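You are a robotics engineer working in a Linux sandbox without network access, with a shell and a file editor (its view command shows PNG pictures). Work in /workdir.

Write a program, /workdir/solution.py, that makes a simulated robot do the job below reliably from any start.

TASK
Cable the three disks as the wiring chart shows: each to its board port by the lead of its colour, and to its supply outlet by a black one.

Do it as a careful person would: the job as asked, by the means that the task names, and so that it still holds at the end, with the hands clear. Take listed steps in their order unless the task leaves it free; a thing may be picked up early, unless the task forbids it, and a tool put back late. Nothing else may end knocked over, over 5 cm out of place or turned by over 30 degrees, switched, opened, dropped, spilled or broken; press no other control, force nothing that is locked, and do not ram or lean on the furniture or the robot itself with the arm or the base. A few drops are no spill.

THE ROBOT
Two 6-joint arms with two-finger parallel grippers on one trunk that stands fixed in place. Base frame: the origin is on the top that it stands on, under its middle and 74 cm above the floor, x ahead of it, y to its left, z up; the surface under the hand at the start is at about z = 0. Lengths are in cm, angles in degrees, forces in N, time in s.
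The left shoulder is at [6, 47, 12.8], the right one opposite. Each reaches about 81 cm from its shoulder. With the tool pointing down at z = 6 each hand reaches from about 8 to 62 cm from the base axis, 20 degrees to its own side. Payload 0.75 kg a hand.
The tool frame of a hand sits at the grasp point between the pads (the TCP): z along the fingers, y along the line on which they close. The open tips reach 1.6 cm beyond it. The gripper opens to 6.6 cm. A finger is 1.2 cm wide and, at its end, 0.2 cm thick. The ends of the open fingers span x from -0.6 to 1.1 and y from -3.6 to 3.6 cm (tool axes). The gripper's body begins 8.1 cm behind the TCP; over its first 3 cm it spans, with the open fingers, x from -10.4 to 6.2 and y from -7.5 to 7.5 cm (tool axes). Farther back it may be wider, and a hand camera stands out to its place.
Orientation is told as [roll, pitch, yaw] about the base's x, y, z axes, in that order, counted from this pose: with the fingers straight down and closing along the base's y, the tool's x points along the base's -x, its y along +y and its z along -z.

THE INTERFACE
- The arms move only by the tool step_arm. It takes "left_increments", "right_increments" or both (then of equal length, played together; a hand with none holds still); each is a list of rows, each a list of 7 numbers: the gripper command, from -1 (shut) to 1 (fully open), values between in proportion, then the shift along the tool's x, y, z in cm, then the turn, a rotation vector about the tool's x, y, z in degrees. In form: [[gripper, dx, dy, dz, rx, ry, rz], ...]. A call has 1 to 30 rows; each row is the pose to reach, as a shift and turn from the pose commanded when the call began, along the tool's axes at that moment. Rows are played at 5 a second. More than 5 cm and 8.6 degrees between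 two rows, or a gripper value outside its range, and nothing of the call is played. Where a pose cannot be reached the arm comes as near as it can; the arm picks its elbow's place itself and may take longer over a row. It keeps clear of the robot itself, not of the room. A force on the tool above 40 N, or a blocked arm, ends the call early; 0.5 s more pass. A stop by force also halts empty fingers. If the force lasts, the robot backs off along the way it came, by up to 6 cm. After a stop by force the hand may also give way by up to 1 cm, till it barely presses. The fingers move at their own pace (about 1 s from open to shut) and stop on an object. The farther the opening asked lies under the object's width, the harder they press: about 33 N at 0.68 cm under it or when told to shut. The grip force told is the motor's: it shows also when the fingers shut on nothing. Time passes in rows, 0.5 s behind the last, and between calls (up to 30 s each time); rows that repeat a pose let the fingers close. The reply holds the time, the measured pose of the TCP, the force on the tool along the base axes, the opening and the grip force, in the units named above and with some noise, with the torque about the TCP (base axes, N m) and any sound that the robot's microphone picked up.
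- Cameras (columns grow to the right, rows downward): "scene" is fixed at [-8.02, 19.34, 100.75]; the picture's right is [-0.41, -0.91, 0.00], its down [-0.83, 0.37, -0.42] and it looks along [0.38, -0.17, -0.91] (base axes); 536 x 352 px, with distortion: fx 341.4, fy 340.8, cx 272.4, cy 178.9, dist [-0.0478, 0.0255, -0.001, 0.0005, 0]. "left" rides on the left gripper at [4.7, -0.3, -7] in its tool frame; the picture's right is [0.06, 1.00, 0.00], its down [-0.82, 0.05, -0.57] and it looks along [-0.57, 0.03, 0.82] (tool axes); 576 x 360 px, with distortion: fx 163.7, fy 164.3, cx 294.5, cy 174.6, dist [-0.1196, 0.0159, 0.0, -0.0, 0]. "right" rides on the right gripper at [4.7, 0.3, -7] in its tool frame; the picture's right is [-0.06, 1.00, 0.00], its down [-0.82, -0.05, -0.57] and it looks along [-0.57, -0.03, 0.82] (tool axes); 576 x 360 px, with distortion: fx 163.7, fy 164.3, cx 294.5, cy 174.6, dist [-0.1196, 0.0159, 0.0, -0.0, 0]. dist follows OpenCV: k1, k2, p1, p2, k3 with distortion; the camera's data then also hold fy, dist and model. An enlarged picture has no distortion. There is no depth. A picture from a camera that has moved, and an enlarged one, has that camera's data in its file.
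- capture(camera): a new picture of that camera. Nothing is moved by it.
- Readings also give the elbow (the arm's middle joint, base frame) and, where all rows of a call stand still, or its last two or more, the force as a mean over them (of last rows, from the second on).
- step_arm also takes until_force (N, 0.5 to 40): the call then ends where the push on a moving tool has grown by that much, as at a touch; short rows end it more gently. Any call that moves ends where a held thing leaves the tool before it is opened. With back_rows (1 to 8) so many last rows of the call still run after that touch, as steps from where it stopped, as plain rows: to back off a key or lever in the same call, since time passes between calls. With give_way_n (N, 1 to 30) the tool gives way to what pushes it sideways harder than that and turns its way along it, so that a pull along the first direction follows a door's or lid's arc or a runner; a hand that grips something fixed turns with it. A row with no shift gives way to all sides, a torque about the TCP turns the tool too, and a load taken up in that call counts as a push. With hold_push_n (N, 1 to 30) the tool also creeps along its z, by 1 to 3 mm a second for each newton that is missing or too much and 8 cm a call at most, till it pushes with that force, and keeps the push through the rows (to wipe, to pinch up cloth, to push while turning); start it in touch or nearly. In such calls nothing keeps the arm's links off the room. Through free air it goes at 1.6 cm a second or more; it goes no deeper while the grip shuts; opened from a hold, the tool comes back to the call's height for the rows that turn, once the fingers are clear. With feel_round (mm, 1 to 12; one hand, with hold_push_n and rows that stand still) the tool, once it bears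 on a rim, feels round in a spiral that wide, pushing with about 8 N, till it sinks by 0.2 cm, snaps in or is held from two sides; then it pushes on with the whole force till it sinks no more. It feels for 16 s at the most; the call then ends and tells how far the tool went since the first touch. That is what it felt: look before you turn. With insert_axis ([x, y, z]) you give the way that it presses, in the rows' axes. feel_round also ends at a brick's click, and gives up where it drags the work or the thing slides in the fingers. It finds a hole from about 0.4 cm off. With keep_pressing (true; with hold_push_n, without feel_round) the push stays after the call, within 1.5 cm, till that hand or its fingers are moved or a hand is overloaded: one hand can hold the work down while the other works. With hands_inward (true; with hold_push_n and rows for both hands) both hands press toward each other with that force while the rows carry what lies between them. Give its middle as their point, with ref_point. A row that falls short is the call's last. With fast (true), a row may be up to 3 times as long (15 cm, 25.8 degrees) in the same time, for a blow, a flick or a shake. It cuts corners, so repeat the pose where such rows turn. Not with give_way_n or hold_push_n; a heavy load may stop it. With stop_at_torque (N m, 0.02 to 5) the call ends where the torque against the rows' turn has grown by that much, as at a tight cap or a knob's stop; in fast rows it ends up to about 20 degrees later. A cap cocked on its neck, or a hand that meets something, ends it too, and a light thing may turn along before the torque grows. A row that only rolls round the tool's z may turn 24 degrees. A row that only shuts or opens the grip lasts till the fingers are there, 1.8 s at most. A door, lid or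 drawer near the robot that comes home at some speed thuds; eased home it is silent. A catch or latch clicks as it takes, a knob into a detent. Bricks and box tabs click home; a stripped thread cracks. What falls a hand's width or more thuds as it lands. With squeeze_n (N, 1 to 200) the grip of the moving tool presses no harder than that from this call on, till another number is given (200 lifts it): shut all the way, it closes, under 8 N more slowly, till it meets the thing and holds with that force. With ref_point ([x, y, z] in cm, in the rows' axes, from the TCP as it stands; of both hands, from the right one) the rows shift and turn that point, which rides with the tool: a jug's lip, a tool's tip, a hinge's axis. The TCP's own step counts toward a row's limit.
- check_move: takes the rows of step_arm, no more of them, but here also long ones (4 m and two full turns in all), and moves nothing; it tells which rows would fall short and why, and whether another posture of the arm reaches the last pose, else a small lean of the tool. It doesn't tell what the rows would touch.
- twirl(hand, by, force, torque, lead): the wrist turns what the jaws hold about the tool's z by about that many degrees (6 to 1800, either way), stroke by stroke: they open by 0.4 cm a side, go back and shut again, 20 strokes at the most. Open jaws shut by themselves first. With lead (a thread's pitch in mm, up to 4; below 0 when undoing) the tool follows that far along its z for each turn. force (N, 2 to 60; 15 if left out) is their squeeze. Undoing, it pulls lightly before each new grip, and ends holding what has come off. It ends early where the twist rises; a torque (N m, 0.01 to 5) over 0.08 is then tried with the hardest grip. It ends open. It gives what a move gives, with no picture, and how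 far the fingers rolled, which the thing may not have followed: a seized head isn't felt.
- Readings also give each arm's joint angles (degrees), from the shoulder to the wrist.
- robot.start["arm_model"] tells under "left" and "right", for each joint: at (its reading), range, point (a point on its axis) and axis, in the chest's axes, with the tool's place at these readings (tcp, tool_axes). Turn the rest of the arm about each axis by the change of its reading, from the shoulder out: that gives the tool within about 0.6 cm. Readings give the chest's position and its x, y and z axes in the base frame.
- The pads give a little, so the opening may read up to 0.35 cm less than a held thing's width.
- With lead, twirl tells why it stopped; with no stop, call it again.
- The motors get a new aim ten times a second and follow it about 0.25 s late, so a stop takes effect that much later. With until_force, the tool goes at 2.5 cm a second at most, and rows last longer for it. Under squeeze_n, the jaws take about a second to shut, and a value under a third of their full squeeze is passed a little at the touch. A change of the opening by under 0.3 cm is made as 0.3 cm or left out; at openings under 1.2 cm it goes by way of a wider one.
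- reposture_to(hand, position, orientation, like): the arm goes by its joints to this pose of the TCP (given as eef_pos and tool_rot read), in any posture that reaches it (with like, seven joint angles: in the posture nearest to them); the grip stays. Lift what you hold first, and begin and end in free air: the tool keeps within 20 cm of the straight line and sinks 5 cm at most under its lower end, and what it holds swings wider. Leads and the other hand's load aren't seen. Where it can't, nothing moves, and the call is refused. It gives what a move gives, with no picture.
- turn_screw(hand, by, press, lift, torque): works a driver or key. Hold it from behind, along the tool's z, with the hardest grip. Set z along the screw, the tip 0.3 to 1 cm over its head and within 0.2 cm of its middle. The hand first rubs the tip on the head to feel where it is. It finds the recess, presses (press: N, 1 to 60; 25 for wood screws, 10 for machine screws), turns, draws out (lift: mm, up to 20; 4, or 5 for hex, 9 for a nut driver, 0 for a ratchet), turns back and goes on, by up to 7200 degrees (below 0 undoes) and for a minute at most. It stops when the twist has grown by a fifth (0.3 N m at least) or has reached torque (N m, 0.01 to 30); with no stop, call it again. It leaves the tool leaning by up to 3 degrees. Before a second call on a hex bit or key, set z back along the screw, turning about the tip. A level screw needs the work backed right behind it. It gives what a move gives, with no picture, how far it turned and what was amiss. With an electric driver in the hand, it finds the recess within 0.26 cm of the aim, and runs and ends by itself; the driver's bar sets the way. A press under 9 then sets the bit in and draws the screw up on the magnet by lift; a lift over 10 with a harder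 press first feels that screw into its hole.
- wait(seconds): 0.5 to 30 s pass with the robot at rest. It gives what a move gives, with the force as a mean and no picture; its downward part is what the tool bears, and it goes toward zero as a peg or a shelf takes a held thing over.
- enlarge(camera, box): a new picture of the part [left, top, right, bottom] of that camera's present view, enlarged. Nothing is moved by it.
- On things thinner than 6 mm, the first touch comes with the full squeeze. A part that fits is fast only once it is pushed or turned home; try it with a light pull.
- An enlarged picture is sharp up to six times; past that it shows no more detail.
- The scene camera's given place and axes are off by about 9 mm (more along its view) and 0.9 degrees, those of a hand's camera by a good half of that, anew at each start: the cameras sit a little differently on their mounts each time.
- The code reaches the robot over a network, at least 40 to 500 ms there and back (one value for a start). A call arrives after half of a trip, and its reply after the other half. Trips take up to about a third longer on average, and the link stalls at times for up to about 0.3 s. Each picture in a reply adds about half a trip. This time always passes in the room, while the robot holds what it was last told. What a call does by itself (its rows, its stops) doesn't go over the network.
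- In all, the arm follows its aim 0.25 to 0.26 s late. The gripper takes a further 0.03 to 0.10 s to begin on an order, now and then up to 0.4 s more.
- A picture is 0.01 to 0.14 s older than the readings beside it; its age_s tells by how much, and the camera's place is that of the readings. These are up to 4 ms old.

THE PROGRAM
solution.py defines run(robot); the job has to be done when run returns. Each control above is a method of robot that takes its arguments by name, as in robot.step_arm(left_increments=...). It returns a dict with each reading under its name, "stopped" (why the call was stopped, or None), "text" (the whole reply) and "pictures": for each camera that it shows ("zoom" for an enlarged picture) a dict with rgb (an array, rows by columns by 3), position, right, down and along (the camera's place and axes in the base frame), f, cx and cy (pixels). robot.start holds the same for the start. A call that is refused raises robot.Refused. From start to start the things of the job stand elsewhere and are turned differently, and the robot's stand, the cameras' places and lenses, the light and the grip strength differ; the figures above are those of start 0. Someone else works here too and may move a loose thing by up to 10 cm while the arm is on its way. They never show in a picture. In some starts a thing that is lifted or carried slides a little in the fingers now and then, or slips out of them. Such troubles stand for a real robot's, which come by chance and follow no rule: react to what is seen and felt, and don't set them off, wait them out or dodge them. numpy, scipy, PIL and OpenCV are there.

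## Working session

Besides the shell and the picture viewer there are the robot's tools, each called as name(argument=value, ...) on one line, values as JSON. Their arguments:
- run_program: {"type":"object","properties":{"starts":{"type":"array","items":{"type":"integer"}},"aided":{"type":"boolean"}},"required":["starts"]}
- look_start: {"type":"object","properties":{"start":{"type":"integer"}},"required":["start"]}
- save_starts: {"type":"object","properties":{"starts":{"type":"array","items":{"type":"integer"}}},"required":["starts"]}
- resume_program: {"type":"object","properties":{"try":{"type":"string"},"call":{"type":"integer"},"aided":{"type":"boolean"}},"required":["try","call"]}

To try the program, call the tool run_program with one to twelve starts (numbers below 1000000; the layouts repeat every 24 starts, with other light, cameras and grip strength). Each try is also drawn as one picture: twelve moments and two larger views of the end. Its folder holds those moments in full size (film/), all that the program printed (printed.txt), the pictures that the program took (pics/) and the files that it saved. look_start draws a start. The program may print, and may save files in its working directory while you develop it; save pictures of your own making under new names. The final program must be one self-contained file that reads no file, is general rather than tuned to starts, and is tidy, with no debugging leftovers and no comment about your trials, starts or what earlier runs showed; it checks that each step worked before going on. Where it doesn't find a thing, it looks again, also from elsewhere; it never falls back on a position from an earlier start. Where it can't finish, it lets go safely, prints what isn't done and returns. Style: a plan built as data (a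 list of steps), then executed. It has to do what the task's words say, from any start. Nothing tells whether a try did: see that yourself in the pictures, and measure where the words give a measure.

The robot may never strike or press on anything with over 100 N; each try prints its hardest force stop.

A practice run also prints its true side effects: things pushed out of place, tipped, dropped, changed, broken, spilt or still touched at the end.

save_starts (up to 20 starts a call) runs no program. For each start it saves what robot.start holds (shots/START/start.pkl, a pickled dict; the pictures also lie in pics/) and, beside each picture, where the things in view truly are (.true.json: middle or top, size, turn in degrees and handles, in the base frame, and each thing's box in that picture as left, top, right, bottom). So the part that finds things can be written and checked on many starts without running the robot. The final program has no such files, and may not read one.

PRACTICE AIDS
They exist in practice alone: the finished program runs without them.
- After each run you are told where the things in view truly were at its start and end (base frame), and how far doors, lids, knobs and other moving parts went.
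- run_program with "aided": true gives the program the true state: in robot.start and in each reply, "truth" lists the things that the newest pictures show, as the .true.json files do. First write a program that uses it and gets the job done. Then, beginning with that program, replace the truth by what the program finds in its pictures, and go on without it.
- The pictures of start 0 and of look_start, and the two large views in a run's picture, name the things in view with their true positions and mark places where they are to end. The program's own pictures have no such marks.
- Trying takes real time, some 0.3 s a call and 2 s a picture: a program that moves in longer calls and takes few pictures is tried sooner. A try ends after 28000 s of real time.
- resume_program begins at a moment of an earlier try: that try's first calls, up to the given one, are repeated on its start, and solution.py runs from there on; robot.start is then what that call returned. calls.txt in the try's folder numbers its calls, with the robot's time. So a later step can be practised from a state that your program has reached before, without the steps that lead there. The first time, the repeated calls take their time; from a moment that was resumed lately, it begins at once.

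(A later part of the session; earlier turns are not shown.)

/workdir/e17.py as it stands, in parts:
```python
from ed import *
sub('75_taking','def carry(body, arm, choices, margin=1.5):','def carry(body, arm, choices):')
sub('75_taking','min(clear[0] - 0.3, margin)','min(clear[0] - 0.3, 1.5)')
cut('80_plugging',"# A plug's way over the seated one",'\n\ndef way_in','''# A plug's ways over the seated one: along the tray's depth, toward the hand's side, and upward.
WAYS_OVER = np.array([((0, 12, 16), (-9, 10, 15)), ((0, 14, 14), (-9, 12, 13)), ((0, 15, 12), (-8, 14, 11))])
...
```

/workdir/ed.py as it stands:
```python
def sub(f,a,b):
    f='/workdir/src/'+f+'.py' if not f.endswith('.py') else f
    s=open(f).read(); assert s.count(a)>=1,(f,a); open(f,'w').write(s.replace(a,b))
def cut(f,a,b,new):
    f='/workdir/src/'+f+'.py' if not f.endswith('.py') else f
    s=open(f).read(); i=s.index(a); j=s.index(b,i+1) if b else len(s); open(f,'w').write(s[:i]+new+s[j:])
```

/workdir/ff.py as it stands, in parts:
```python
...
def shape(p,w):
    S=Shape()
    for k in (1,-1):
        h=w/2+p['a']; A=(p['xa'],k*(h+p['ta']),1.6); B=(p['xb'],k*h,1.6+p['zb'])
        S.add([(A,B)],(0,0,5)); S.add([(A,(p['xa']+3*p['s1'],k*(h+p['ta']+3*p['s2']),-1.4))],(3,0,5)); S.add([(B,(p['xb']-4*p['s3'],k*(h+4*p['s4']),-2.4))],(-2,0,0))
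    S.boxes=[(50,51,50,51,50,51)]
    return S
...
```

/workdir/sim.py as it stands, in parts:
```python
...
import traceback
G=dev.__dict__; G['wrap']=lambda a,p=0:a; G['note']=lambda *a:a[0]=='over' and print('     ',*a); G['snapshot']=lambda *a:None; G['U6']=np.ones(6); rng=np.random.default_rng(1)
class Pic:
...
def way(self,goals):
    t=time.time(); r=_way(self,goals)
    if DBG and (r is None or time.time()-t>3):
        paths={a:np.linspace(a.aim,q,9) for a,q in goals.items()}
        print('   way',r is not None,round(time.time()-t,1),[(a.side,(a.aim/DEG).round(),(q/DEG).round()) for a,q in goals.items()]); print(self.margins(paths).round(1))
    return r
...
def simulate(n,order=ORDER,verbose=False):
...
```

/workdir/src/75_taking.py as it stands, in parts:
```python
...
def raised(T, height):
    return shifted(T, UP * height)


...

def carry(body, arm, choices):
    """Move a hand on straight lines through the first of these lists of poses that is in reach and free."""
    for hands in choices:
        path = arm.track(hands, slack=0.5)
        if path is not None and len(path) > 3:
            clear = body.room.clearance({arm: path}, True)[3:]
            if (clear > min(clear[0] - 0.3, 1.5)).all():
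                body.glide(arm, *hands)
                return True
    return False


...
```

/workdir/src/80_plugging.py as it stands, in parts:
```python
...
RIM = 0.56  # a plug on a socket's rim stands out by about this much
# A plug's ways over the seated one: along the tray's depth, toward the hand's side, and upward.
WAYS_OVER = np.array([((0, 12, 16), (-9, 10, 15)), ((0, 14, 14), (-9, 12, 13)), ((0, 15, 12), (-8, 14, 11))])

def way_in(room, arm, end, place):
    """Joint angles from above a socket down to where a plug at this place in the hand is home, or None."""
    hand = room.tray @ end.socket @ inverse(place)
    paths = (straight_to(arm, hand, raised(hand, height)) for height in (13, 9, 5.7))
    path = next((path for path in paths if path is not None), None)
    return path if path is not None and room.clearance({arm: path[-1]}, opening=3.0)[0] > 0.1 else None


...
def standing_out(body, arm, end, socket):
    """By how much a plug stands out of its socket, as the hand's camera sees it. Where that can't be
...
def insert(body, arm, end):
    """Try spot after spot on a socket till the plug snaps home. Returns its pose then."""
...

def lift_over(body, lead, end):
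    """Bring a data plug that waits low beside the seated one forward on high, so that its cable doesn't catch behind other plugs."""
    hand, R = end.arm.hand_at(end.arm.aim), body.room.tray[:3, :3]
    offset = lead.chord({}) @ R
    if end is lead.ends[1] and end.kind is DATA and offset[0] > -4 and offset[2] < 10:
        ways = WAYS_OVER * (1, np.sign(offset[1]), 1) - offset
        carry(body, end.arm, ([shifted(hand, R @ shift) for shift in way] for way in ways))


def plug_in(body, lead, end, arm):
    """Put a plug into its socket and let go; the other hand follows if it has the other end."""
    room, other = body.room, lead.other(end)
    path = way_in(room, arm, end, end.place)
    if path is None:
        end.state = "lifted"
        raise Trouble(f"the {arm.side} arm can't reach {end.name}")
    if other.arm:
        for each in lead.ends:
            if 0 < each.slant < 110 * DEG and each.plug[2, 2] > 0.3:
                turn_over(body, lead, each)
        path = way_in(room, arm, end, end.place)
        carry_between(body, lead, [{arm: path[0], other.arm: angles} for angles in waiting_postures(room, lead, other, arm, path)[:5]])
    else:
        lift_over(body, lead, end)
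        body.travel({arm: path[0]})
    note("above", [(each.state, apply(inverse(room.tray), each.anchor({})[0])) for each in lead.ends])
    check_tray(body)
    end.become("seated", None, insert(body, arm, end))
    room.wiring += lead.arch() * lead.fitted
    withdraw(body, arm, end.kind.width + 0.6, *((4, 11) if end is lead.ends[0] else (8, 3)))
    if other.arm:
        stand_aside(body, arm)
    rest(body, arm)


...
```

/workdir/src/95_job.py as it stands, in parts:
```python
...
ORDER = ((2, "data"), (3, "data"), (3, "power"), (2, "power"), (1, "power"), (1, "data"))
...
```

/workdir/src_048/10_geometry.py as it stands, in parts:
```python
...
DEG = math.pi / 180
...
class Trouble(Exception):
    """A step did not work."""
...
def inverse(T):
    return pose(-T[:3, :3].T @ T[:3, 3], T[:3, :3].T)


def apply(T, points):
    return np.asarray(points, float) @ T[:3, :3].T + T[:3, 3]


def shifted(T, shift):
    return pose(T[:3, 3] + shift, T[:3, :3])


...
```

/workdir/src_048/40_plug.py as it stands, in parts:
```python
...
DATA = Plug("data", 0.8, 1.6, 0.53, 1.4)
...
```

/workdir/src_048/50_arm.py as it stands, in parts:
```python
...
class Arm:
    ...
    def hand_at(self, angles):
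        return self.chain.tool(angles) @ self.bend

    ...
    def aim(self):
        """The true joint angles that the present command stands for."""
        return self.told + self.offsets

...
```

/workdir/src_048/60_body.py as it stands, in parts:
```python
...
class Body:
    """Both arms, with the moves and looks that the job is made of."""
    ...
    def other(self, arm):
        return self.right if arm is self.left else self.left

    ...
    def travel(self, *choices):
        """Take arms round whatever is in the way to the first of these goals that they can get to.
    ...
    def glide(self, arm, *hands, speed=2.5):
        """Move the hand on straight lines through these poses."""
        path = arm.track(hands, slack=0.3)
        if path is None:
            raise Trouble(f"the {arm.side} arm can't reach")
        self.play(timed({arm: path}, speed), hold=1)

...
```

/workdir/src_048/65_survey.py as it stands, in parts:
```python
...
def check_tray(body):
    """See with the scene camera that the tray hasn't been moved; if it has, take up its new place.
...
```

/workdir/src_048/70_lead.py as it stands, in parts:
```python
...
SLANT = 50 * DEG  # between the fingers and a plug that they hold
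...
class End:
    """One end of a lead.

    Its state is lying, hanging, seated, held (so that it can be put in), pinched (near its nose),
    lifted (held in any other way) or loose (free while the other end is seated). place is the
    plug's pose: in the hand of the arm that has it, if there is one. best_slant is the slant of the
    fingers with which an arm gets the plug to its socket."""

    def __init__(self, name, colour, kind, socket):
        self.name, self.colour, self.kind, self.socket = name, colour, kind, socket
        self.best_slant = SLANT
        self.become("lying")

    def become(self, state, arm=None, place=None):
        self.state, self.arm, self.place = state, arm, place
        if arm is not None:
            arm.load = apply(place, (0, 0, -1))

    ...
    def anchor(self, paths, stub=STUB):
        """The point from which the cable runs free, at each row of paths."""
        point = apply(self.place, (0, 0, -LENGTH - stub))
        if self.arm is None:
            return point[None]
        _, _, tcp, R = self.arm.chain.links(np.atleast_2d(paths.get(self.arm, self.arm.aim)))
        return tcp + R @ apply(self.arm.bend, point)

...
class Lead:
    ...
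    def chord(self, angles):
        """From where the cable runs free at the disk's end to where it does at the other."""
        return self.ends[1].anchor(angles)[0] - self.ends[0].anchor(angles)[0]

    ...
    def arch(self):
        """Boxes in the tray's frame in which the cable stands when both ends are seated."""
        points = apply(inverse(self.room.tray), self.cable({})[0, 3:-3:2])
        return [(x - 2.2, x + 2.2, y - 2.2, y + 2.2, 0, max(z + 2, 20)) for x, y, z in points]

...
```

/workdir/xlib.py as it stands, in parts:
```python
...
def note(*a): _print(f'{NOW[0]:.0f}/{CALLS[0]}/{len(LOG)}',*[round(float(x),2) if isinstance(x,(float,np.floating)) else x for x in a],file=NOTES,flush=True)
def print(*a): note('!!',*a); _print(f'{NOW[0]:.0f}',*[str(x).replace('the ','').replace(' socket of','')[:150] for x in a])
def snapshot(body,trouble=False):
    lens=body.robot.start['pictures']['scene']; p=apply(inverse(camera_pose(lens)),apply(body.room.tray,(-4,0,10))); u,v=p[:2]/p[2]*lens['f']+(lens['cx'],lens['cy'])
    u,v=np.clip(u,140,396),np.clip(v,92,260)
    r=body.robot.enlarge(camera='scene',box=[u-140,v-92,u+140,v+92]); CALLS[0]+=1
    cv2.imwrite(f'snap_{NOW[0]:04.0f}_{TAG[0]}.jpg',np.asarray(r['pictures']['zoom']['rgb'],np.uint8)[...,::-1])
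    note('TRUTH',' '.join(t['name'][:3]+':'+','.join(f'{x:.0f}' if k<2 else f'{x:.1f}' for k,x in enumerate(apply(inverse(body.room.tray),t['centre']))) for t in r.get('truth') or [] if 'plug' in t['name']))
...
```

View /workdir/v/a.png

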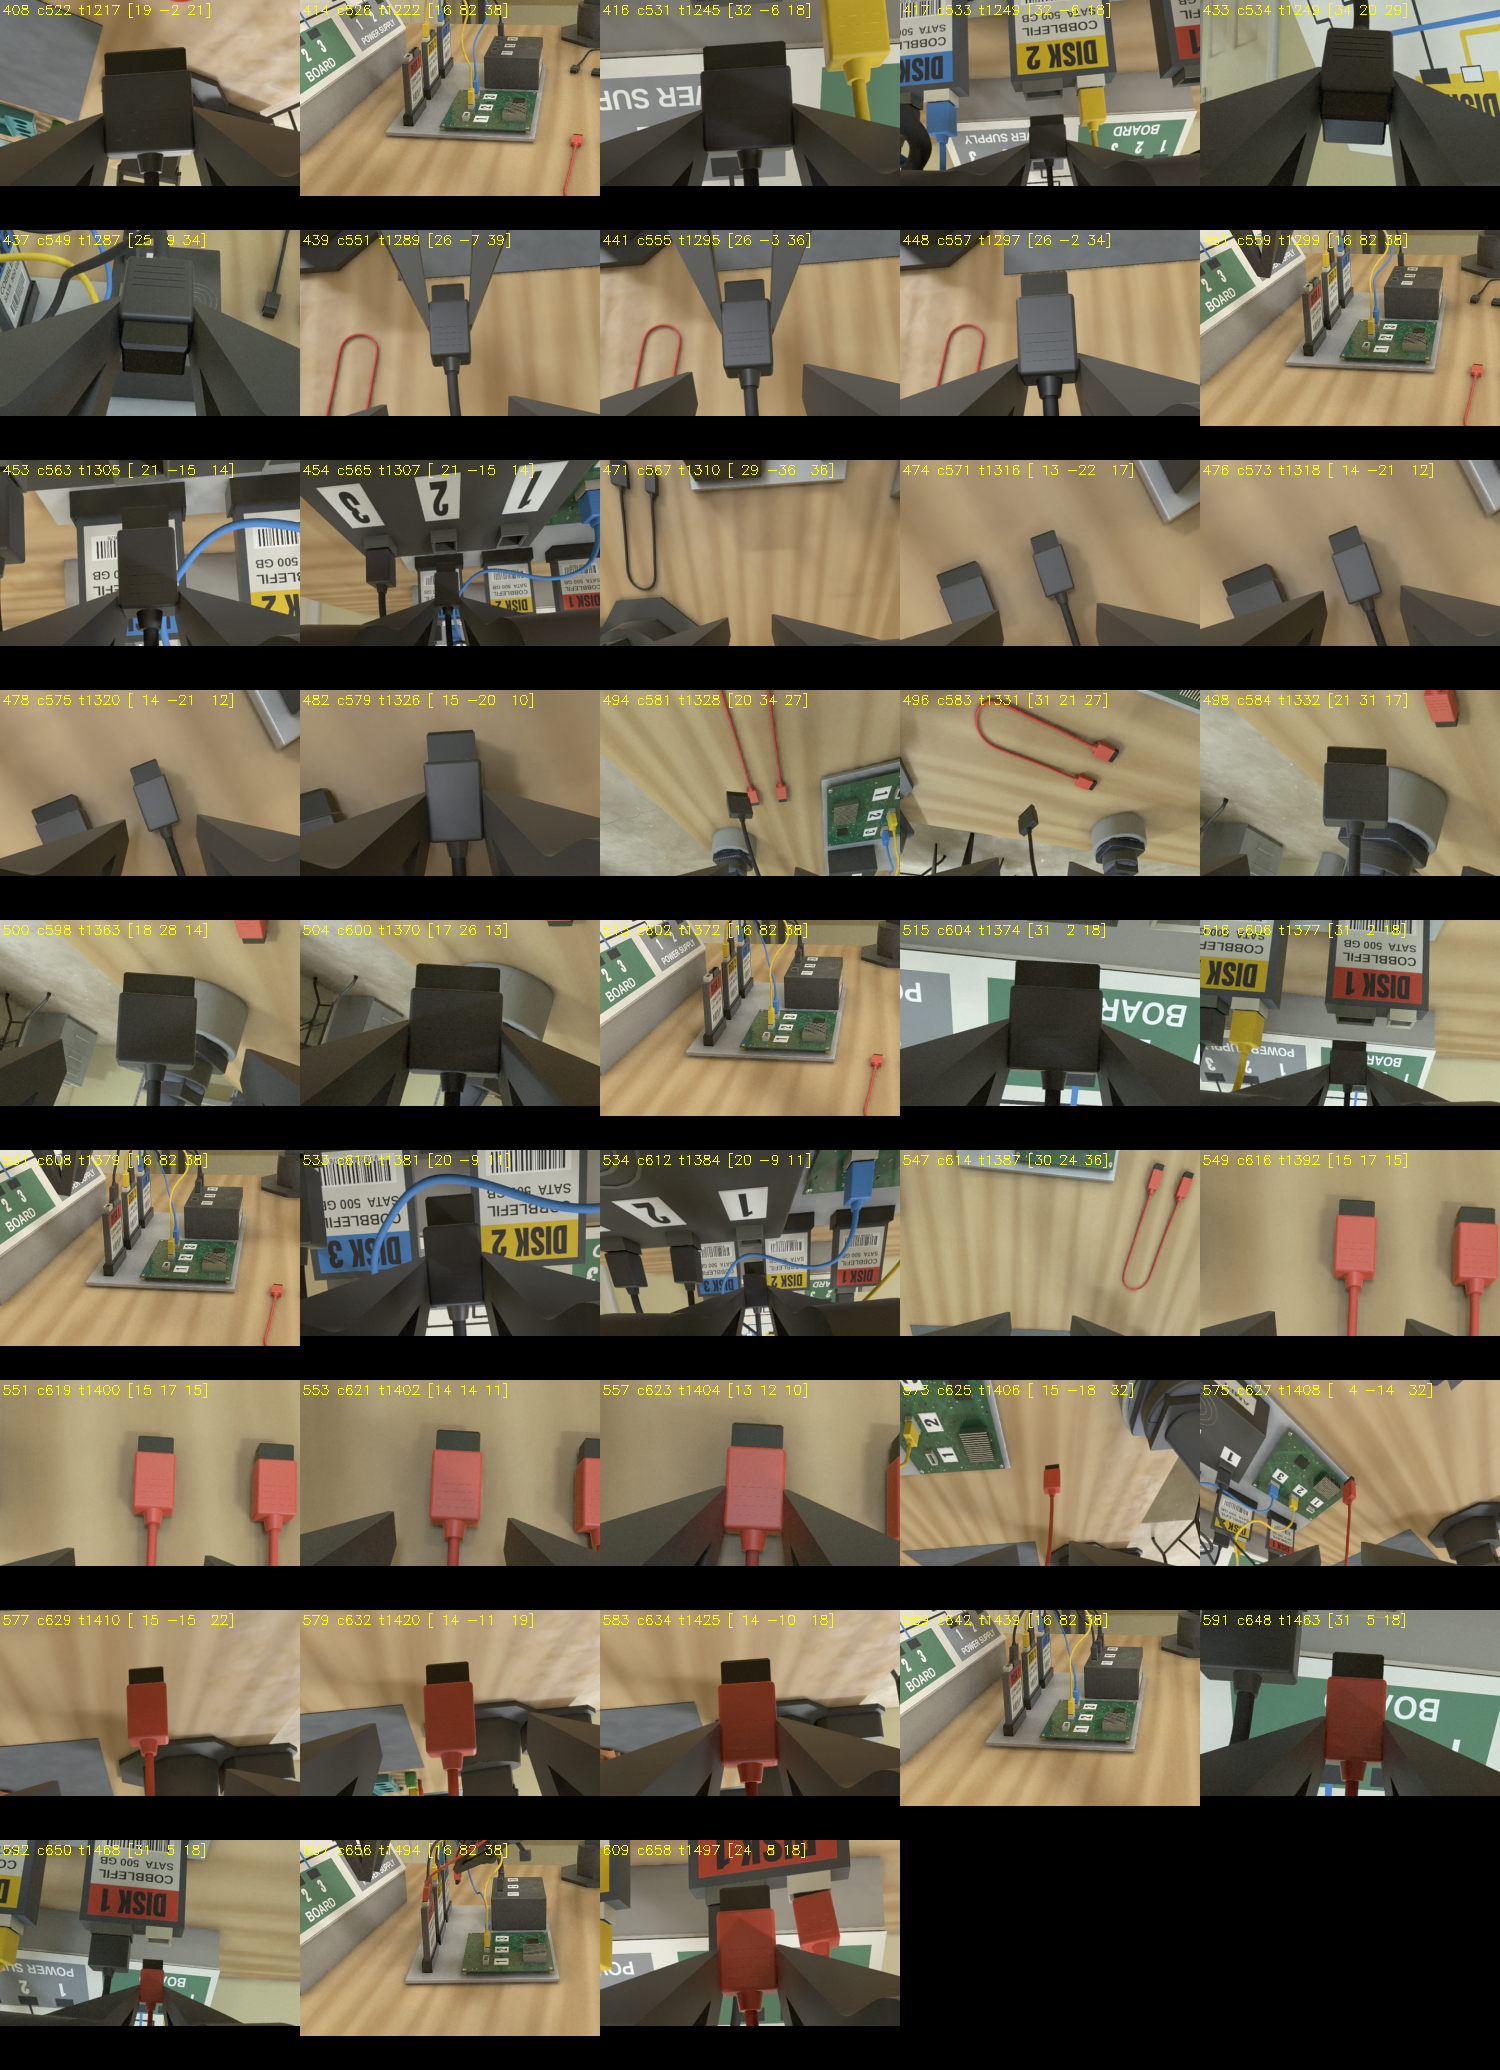

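View /workdir/v/b.png

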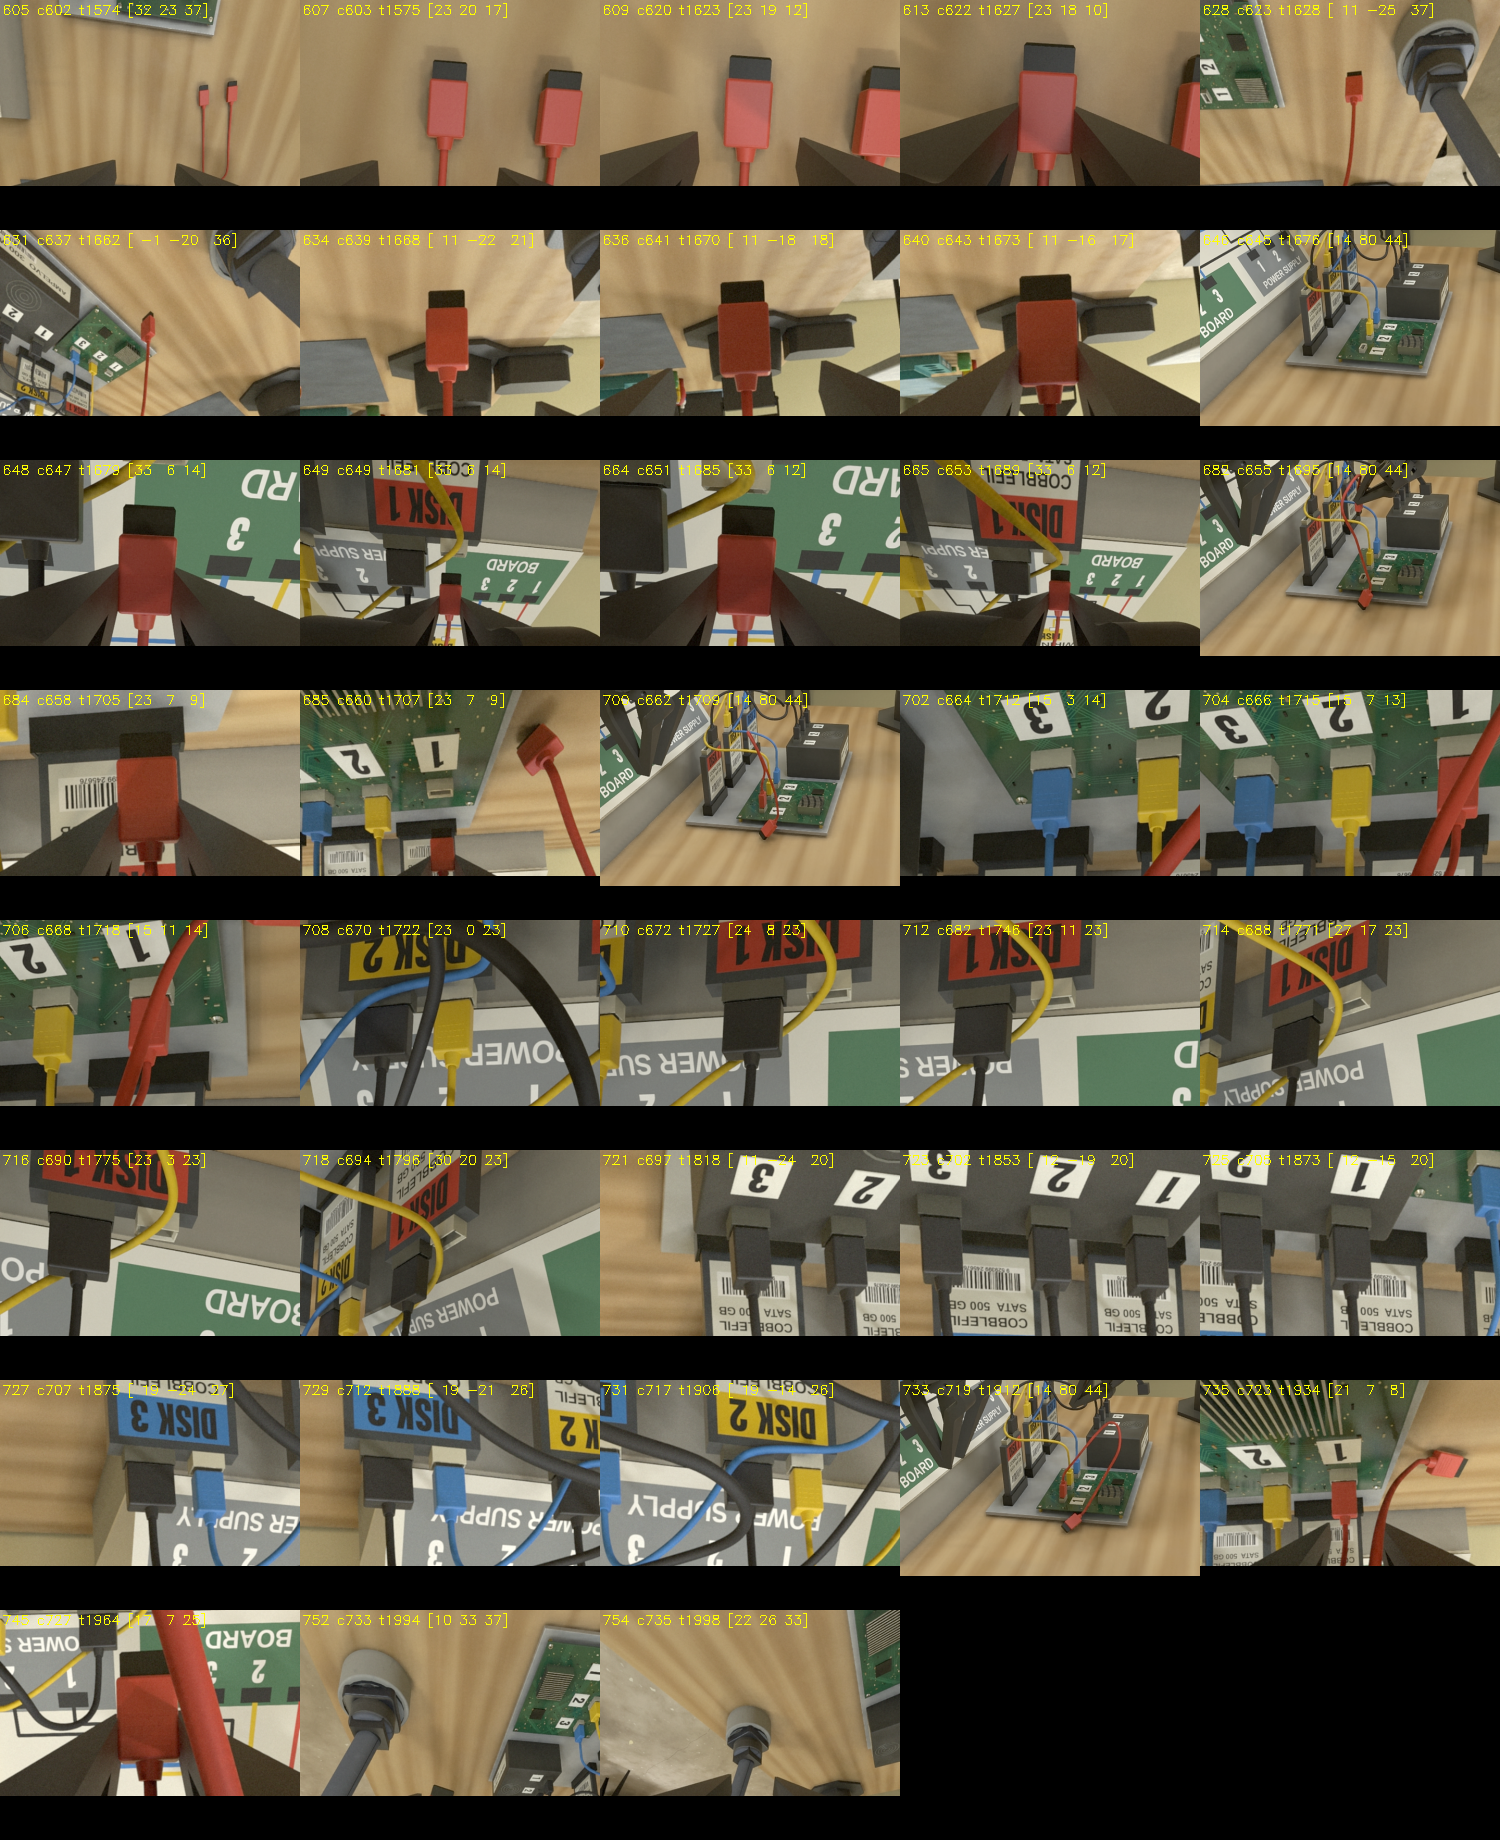

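```bash
cd /workdir; python3 - <<'EOF'
import cv2,numpy as np
ims=[]
for run,ids in (('048_start619',(589,607,614,630,640)),('048_start603',(682,))):
    for i in ids:
        im=cv2.imread(f'/workdir/runs/{run}/pics/{i}_zoom.png'); h,w=im.shape[:2]
        if i!=640: im=im[:h*5//10,w*25//100:w*75//100]
        ims.append(cv2.resize(((im/255.)**0.55*255).astype(np.uint8),(600,400),interpolation=cv2.INTER_CUBIC))
cv2.imwrite('/workdir/v/c.png',np.vstack([np.hstack(ims[i:i+2]) for i in (0,2,4)]))
EOF
```

```text
(no output)
```

View /workdir/v/c.png

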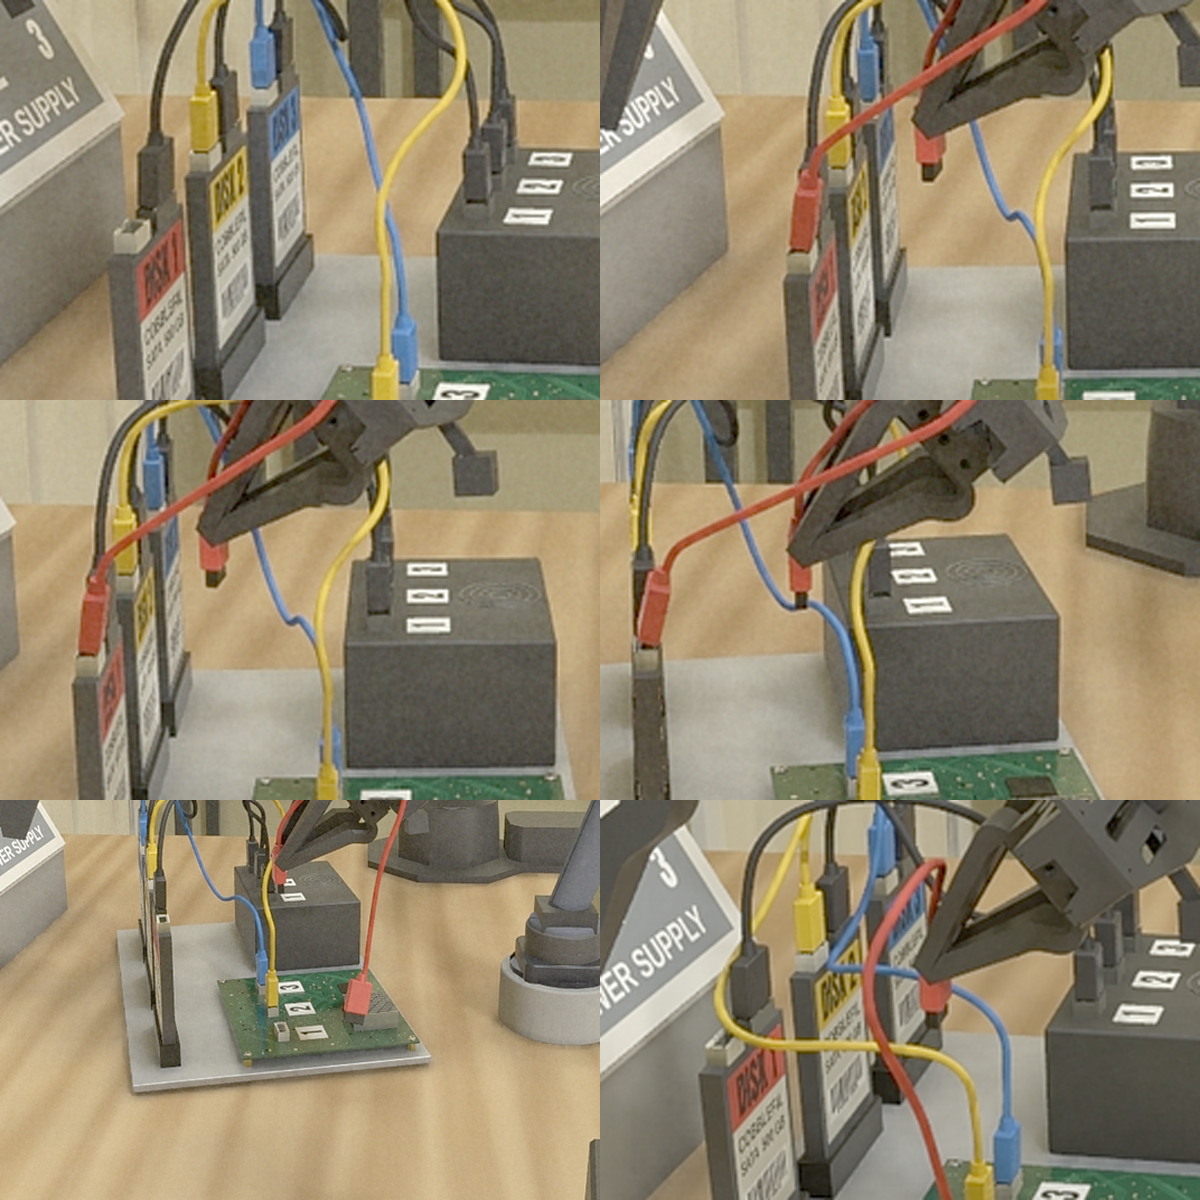

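```bash
cd /workdir; export OMP_NUM_THREADS=1; cat > t82.py <<'EOF'
from sim import *
_p=Body.play
def play2(self,paths,hold=0,strain=None):
    st=[f.name for f in traceback.extract_stack()]; lead=self.room.lead
    if lead and lead.colour in sys.argv[2] and 'plug_in' in st and 'insert' not in st and lead.ends[0].state=='seated' and lead.ends[1].arm in paths:
        arm=lead.ends[1].arm; R=self.room.tray[:3,:3]; print(lead.colour,arm.side,st[st.index('plug_in')+1:st.index('plug_in')+3])
        for q in paths[arm][np.linspace(0,len(paths[arm])-1,max(len(paths[arm])//int(sys.argv[3]),2)).astype(int)]:
            h=arm.hand_at(q); c=lead.chord({arm:q})
            print('  ',(q/DEG).round(),'off',(c@R).round(),'span',round(np.linalg.norm(c)),'z',(h[:3,2]@R).round(1),'y',(h[:3,1]@R).round(1),'tgt',apply(inverse(h),lead.ends[0].anchor({})[0]).round())
    _p(self,paths,hold,strain)
Body.play=play2
for n in eval(sys.argv[1]): simulate(n,eval(sys.argv[4]) if len(sys.argv)>4 else ORDER,True)
EOF
(timeout 100 python3 t82.py "(3,)" redblack 5 > s1.txt 2>&1 &  timeout 100 python3 t82.py "(19,)" redblue 5 > s2.txt 2>&1; wait); cat s1.txt s2.txt | sed 's/array//g; s/  */ /g; s/\. / /g; s/\.\]/]/g'
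```

```text
black right ['travel', 'play2']
 [43 11 82 47 94 84] off [-14 8 8] span 18 z [-0.6 0.4 -0.7] y [ 0.6 0.8 -0 ] tgt [-20 2 -8]
 [49 6 88 29 90 85] off [-15 5 5] span 17 z [-0.4 0.2 -0.9] y [ 0.6 0.8 -0 ] tgt [-19 4 -5]
 [ 60 -2 100 -5 83 88] off [-14 -0 3] span 14 z [ 0.1 -0 -1 ] y [ 0.4 0.9 -0 ] tgt [-15 6 3]
 [ 69 -9 110 -33 77 91] off [-11 -2 6] span 13 z [ 0.5 -0.1 -0.8] y [0.2 1 0 ] tgt [-9 4 9]
 [ 75 -13 116 -52 73 92] off [-11 -2 9] span 14 z [ 0.8 -0 -0.6] y [ 0 1 -0] tgt [-3 2 13]
black right ['travel', 'play2']
 [ 70 2 122 -165 20 -10] off [-17 8 2] span 18 z [ 0.4 0.9 -0.2] y [ 0.9 -0.4 -0 ] tgt [-4 18 -1]
 [ 70 2 121 -159 23 -4] off [-16 8 3] span 18 z [ 0.4 0.9 -0.2] y [ 0.9 -0.5 -0.2] tgt [-2 18 -1]
 [ 71 1 120 -148 28 5] off [-15 8 6] span 19 z [ 0.5 0.9 -0.1] y [ 0.7 -0.5 -0.5] tgt [ 1 18 0]
 [ 72 0 118 -135 34 18] off [-14 8 9] span 18 z [ 0.6 0.8 -0 ] y [ 0.4 -0.4 -0.8] tgt [ 5 16 2]
 [ 72 -1 116 -121 41 30] off [-12 6 12] span 18 z [ 0.8 0.7 -0 ] y [ 0.1 -0.1 -1 ] tgt [ 8 14 4]
 [ 73 -2 114 -103 50 47] off [-10 3 14] span 17 z [ 0.9 0.5 -0.1] y [-0.2 0.3 -0.9] tgt [9 9 7]
 [ 75 -3 112 -85 58 63] off [-8 -0 13] span 16 z [ 0.9 0.3 -0.2] y [-0.4 0.7 -0.6] tgt [ 7 6 10]
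 [ 75 -4 110 -73 64 74] off [-8 -3 12] span 15 z [ 0.9 0.2 -0.4] y [-0.3 0.9 -0.4] tgt [ 4 5 12]
 [ 76 -5 109 -61 70 85] off [-9 -6 10] span 15 z [ 0.8 0.1 -0.5] y [-0.2 1 -0.1] tgt [ 0 6 13]
 [ 77 -5 108 -52 74 93] off [-11 -8 9] span 16 z [ 0.8 0 -0.6] y [0 1 0] tgt [-3 8 13]
black right ['travel', 'play2']
 [ 35 -1 97 28 36 -36] off [ 4 -14 13] span 19 z [ 0.4 0.7 -0.6] y [-0.9 0.5 0 ] tgt [ 1 11 15]
 [ 41 -1 101 38 21 -52] off [ 1 -10 14] span 17 z [ 0.5 0.8 -0.4] y [-0.9 0.5 -0.1] tgt [ 5 7 12]
 [ 57 -1 109 67 -15 -90] off [-4 -6 15] span 17 z [ 0.7 0.7 -0.2] y [-0.7 0.6 -0.4] tgt [8 7 9]
 [ 66 1 105 96 -41 -93] off [-4 -8 15] span 17 z [ 0.9 0.4 -0.3] y [-0.5 0.9 -0.1] tgt [ 8 8 10]
 [ 72 2 100 119 -60 -89] off [ -7 -11 11] span 17 z [ 0.8 0.2 -0.5] y [-0.2 1 0.1] tgt [ 3 9 12]
 [ 78 3 99 129 -76 -87] off [-11 -14 9] span 20 z [ 0.8 0 -0.6] y [0 1 0] tgt [-3 14 13]
red right ['travel', 'play2']
 [ 30 12 87 -108 -58 93] off [ 1 -12 15] span 19 z [-0 0.9 -0.3] y [-1 -0 0] tgt [ 7 0 15]
 [ 32 13 89 -104 -53 107] off [ 2 -11 14] span 18 z [ 0 0.9 -0.3] y [-1 0.1 0.3] tgt [ 7 -1 13]
 [ 35 16 88 -91 -52 120] off [ 2 -8 15] span 17 z [-0 1 -0.2] y [-0.8 0.1 0.6] tgt [ 8 -7 9]
 [ 50 28 69 -73 -16 114] off [ 5 3 17] span 18 z [ 0.4 0.9 -0 ] y [-0.7 0.3 0.7] tgt [12 -9 -5]
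 [ 63 34 60 -63 28 101] off [ 3 5 12] span 13 z [ 0.7 0.6 -0.3] y [-0.4 0.7 0.5] tgt [ 7 -8 -3]
 [ 72 38 54 -55 60 92] off [-2 3 7] span 8 z [ 0.8 0.3 -0.5] y [-0.2 0.9 0.3] tgt [ 1 -5 3]
 [ 79 41 50 -50 83 85] off [-9 0 4] span 10 z [ 0.8 -0 -0.6] y [ 0 1 -0] tgt [-6 -0 8]
3 [32.22 -7.33] 23s rows 3503 singular 37
 yel2: pick-l1 take-r0 plug-r0 plug-l1
 blu3: pick-l1 take-r0 plug-r0 plug-l1
 bla3: pick-r1 hand-l1 take-r0 plug-r0 hand-r1 plug-r1
 bla2: pick-r1 hand-l1 take-r0 plug-r0 hand-r1 plug-r1
 bla1: pick-r0 hand-l0 take-r1 plug-l0 plug-r1
 red1: pick-l0 take-r1 plug-l0 plug-r1
blue left ['lift_over', 'carry']
 [ 50 9 90 8 31 -10] off [ 1 17 9] span 19 z [ 0.5 -0.6 -0.6] y [ 0.8 0.6 -0 ] tgt [ -5 -11 15]
 [ 67 10 77 -13 44 17] off [-9 10 15] span 20 z [ 0.5 -0.6 -0.6] y [0.8 0.6 0 ] tgt [-0 1 19]
blue left ['travel', 'play2']
 [ 68 11 77 -15 46 21] off [-9 10 14] span 19 z [ 0.5 -0.6 -0.7] y [ 0.8 0.6 -0 ] tgt [-1 1 19]
 [ 79 29 70 -51 75 89] off [-9 12 4] span 16 z [ 0.8 -0 -0.6] y [ 0 1 -0] tgt [ -6 -12 8]
red right ['travel', 'play2']
 [ 28 16 87 -105 -58 85] off [ 4 -14 12] span 19 z [ 0 0.9 -0.3] y [-1 0 -0] tgt [ 4 5 16]
 [ 34 18 82 -98 -39 74] off [ 7 -10 15] span 19 z [ 0.2 0.9 -0.2] y [-0.9 0.2 -0.3] tgt [ 7 12 10]
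 [ 46 22 74 -85 -7 55] off [ 8 -4 18] span 21 z [ 0.6 0.8 -0.1] y [-0.7 0.5 -0.5] tgt [ 9 17 -1]
 [ 65 29 61 -63 48 23] off [ 3 -0 15] span 15 z [ 0.9 0.3 -0.3] y [-0.5 0.5 -0.7] tgt [ 6 12 1]
 [ 73 35 53 -54 69 37] off [-3 1 10] span 10 z [ 0.8 0.2 -0.5] y [-0.5 0.7 -0.5] tgt [3 3 6]
 [ 77 40 48 -51 77 63] off [-6 1 6] span 9 z [ 0.8 0.1 -0.6] y [-0.3 0.9 -0.2] tgt [-1 -1 8]
 [ 80 44 44 -50 84 83] off [-9 0 4] span 10 z [ 0.8 -0 -0.6] y [ 0 1 -0] tgt [-6 -0 8]
19 [31.63 -5.72] 25s rows 3443 singular 34
 yel2: pick-l1 take-r0 plug-r0 plug-l1
 blu3: pick-l1 take-r0 plug-r0 plug-l1
 bla3: pick-r1 hand-l1 take-r0 plug-r0 hand-r1 plug-r1
 bla2: pick-r1 hand-l1 take-r0 plug-r0 hand-r1 plug-r1
 bla1: pick-r1 take-l0 plug-l0 plug-r1
 red1: pick-l0 take-r1 plug-l0 plug-r1
```

```bash
cd /workdir; cat > e18.py <<'EOF'
from ed import *
cut('80_plugging',"# A plug's ways over the seated one",'\n\ndef way_in','''# A plug's ways round the seated one: along the tray's depth, toward the hand's side, and upward.
WAYS_ROUND = np.array([((0, 12, 16), (-9, 10, 15), (-15, 3, 12)), ((-2, 10, 17), (-8, 7, 17), (-13, 0, 15)),
                       ((0, 14, 14), (-9, 12, 13), (-15, 6, 11)), ((0, 15, 12), (-8, 14, 11), (-14, 9, 10))])
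''')
cut('80_plugging','def lift_over','def plug_in','''def come_forward(body, lead, end):
    """Bring a data plug that waits beside the seated one forward on high, so that its cable catches
    neither behind other plugs nor on the hand. A wrist that is bent backward needs more room to come round."""
    arm, R = end.arm, body.room.tray[:3, :3]
    hand, offset = arm.hand_at(arm.aim), lead.chord({}) @ R
    if end is lead.ends[1] and end.kind is DATA and offset[0] > -4:
        ways = WAYS_ROUND * (1, np.sign(offset[1]), 1) - offset
        lengths = (3, 2) if arm.aim[4] < 0 else (2,)
        carry(body, arm, ([shifted(hand, R @ shift) for shift in way[:length]] for length in lengths for way in ways), 0.3)
        note("over", offset, lead.chord({}) @ R, arm.aim / DEG)
        snapshot(body)


def check_seat(body, arm, end):
    """If a pop has been heard since a plug was put in, look at it with the hand that has the other end."""
    if body.heard["pop"] > end.pops:
        end.pops, hand = body.heard["pop"], arm.hand_at(arm.aim)
        body.glide(arm, raised(hand, max(25 - hand[2, 3], 1)))
        if standing_out(body, arm, end, body.room.tray @ end.socket) > 0.3:
            end.become("hanging")
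            raise Trouble(f"the plug has come out of {end.name}")
        body.glide(arm, hand)


''')
sub('80_plugging','''        lift_over(body, lead, end)
        body.travel({arm: path[0]})
''','''        come_forward(body, lead, end)
        body.travel({arm: path[0]})
''')
sub('80_plugging','''    check_tray(body)
    end.become("seated", None, insert(body, arm, end))
''','''    check_tray(body)
    if not other.arm:
        check_seat(body, arm, other)
    end.become("seated", None, insert(body, arm, end))
    end.pops = body.heard["pop"]
''')
sub('70_lead','''    fingers with which an arm gets the plug to its socket."""''','''    fingers with which an arm gets the plug to its socket. pops counts those that had been heard when it was last known to be home."""''')
sub('70_lead','self.best_slant = SLANT\n','self.best_slant, self.pops = SLANT, 0\n')
sub('75_taking','def carry(body, arm, choices):','def carry(body, arm, choices, margin=1.5):')
sub('75_taking','min(clear[0] - 0.3, 1.5)','min(clear[0] - 0.3, margin)')
EOF
python3 e18.py; sed -i "s/G\['note'\]=lambda \*a:a\[0\]=='over' and print('     ',\*a)/G['note']=lambda *a:None/" sim.py; export OMP_NUM_THREADS=1; cat > t83.py <<'EOF'
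from sim import *
_p=Body.play
def play2(self,paths,hold=0,strain=None):
    st=[f.name for f in traceback.extract_stack()]; lead=self.room.lead
    if lead and 'plug_in' in st and 'insert' not in st and 'travel' in st and lead.ends[0].state=='seated' and lead.ends[1].arm in paths:
        arm=lead.ends[1].arm; R=self.room.tray[:3,:3]; Q=np.vstack([arm.aim,paths[arm]])
        T=np.array([apply(inverse(arm.hand_at(q)),lead.ends[0].anchor({})[0]) for q in Q]); C=np.array([lead.chord({arm:q})@R for q in Q]); k=T[:,2].argmin()
        print(' ',lead.colour[:3],lead.name[-1],arm.side[0],len(Q),'q5',(Q[[0,-1],4]/DEG).round(),'from',C[0].round(),'maxx',C[:,0].max().round(),'minspan',np.linalg.norm(C,axis=1).min().round(),'worst',k,T[k].round(),'roll',max(abs(arm.hand_at(q)[2,1]) for q in Q).round(1),flush=True)
    _p(self,paths,hold,strain)
Body.play=play2
import sim
_lf=leads_for
def lf(room,w):
    L=_lf(room,w)
    for k in ORDER[:ORDER.index(KEYS[0])]:
        for e in L[k].ends: e.become('seated',None,room.tray@e.socket)
        room.wiring+=L[k].arch()
    return L
sim.leads_for=lf; KEYS=ORDER[int(sys.argv[2]):]
for n in eval(sys.argv[1]): simulate(n,KEYS)
EOF
(timeout 50 python3 t83.py "(3,0,2,4,6,8,10,12)" 5 > s1.txt 2>&1 &  timeout 50 python3 t83.py "(19,1,5,7,9,11,13,16)" 5 > s2.txt 2>&1; wait); cat s1.txt s2.txt | grep -v '^ *$' | sed 's/array//g; s/  */ /g; s/\. / /g; s/\.\]/]/g'
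```

```text
 red 1 r 17 q5 [39 83] from [ -9 -10 15] maxx -8.0 minspan 10.0 worst 15 [-6 -1 8] roll 0.0
3 [32.22 -7.33] 3s rows 511 singular 7
 red 1 r 16 q5 [40 83] from [ -9 -10 15] maxx -7.0 minspan 9.0 worst 12 [-5 -1 8] roll 0.0
0 [34.28 -5.07] 3s rows 527 singular 18
 red 1 r 11 q5 [67 92] from [ -9 -10 15] maxx -8.0 minspan 10.0 worst 10 [-6 -0 8] roll 0.0
2 [28.07 -5.75] 3s rows 482 singular 20
 red 1 l 29 q5 [99 58] from [-14 -8 9] maxx -9.0 minspan 9.0 worst 0 [-20 -3 -8] roll 0.1
4 [36.78 0.38] 3s rows 687 singular 7
 red 1 l 37 q5 [68 68] from [-17 -2 1] maxx -9.0 minspan 9.0 worst 13 [ -8 -17 -12] roll 0.1
6 [27.93 0.53] 3s rows 584 singular 0
 red 1 r 10 q5 [68 84] from [ -9 -10 15] maxx -8.0 minspan 10.0 worst 9 [-6 -0 8] roll 0.0
8 [27.61 -5.87] 7s rows 478 singular 11
 red1: pick-l0 take-r1 plug-l0[5s] plug-r1
 red 1 r 26 q5 [-31 86] from [-15 -3 12] maxx -3.0 minspan 9.0 worst 11 [12 -8 2] roll 0.2
10 [32.61 -4.77] 4s rows 550 singular 30
 red 1 r 32 q5 [ 58 -75] from [ -9 -10 15] maxx -1.0 minspan 9.0 worst 15 [14 -9 -2] roll 0.3
12 [33.5 -6.96] 9s rows 556 singular 27
 red1: pick-l0 take-r1 plug-l0[6s] plug-r1
 red 1 r 17 q5 [39 84] from [ -9 -10 15] maxx -8.0 minspan 10.0 worst 13 [-6 -1 8] roll 0.0
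19 [31.63 -5.72] 4s rows 479 singular 0
 red 1 r 16 q5 [39 84] from [ -9 -10 15] maxx -7.0 minspan 9.0 worst 13 [-5 -1 8] roll 0.0
1 [31.16 -6.34] 3s rows 449 singular 0
 red 1 r 14 q5 [43 82] from [ -9 -10 15] maxx -7.0 minspan 10.0 worst 13 [-6 -0 8] roll 0.0
5 [23.03 -6.43] 6s rows 484 singular 9
 red 1 r 10 q5 [61 80] from [ -9 -10 15] maxx -8.0 minspan 10.0 worst 9 [-6 -0 8] roll 0.0
7 [ 32.37 -10.37] 4s rows 449 singular 8
 red 1 r 14 q5 [42 80] from [ -9 -10 15] maxx -8.0 minspan 9.0 worst 13 [-9 -0 5] roll 0.1
9 [29.42 -0.87] 3s rows 466 singular 22
 red 1 l 43 q5 [67 67] from [-17 -2 1] maxx -9.0 minspan 9.0 worst 19 [-19 -1 -11] roll 0.6
11 [28.5 -0.35] 4s rows 654 singular 7
 red 1 r 29 q5 [-32 86] from [-15 -3 12] maxx -4.0 minspan 7.0 worst 12 [ 10 -10 -1] roll 0.3
13 [32.33 -5.79] 4s rows 518 singular 26
 red 1 r 48 q5 [71 63] from [-13 10 5] maxx -8.0 minspan 9.0 worst 0 [-8 16 4] roll 1.0
16 [ 28.28 -26.6 ] 3s rows 600 singular 6
```

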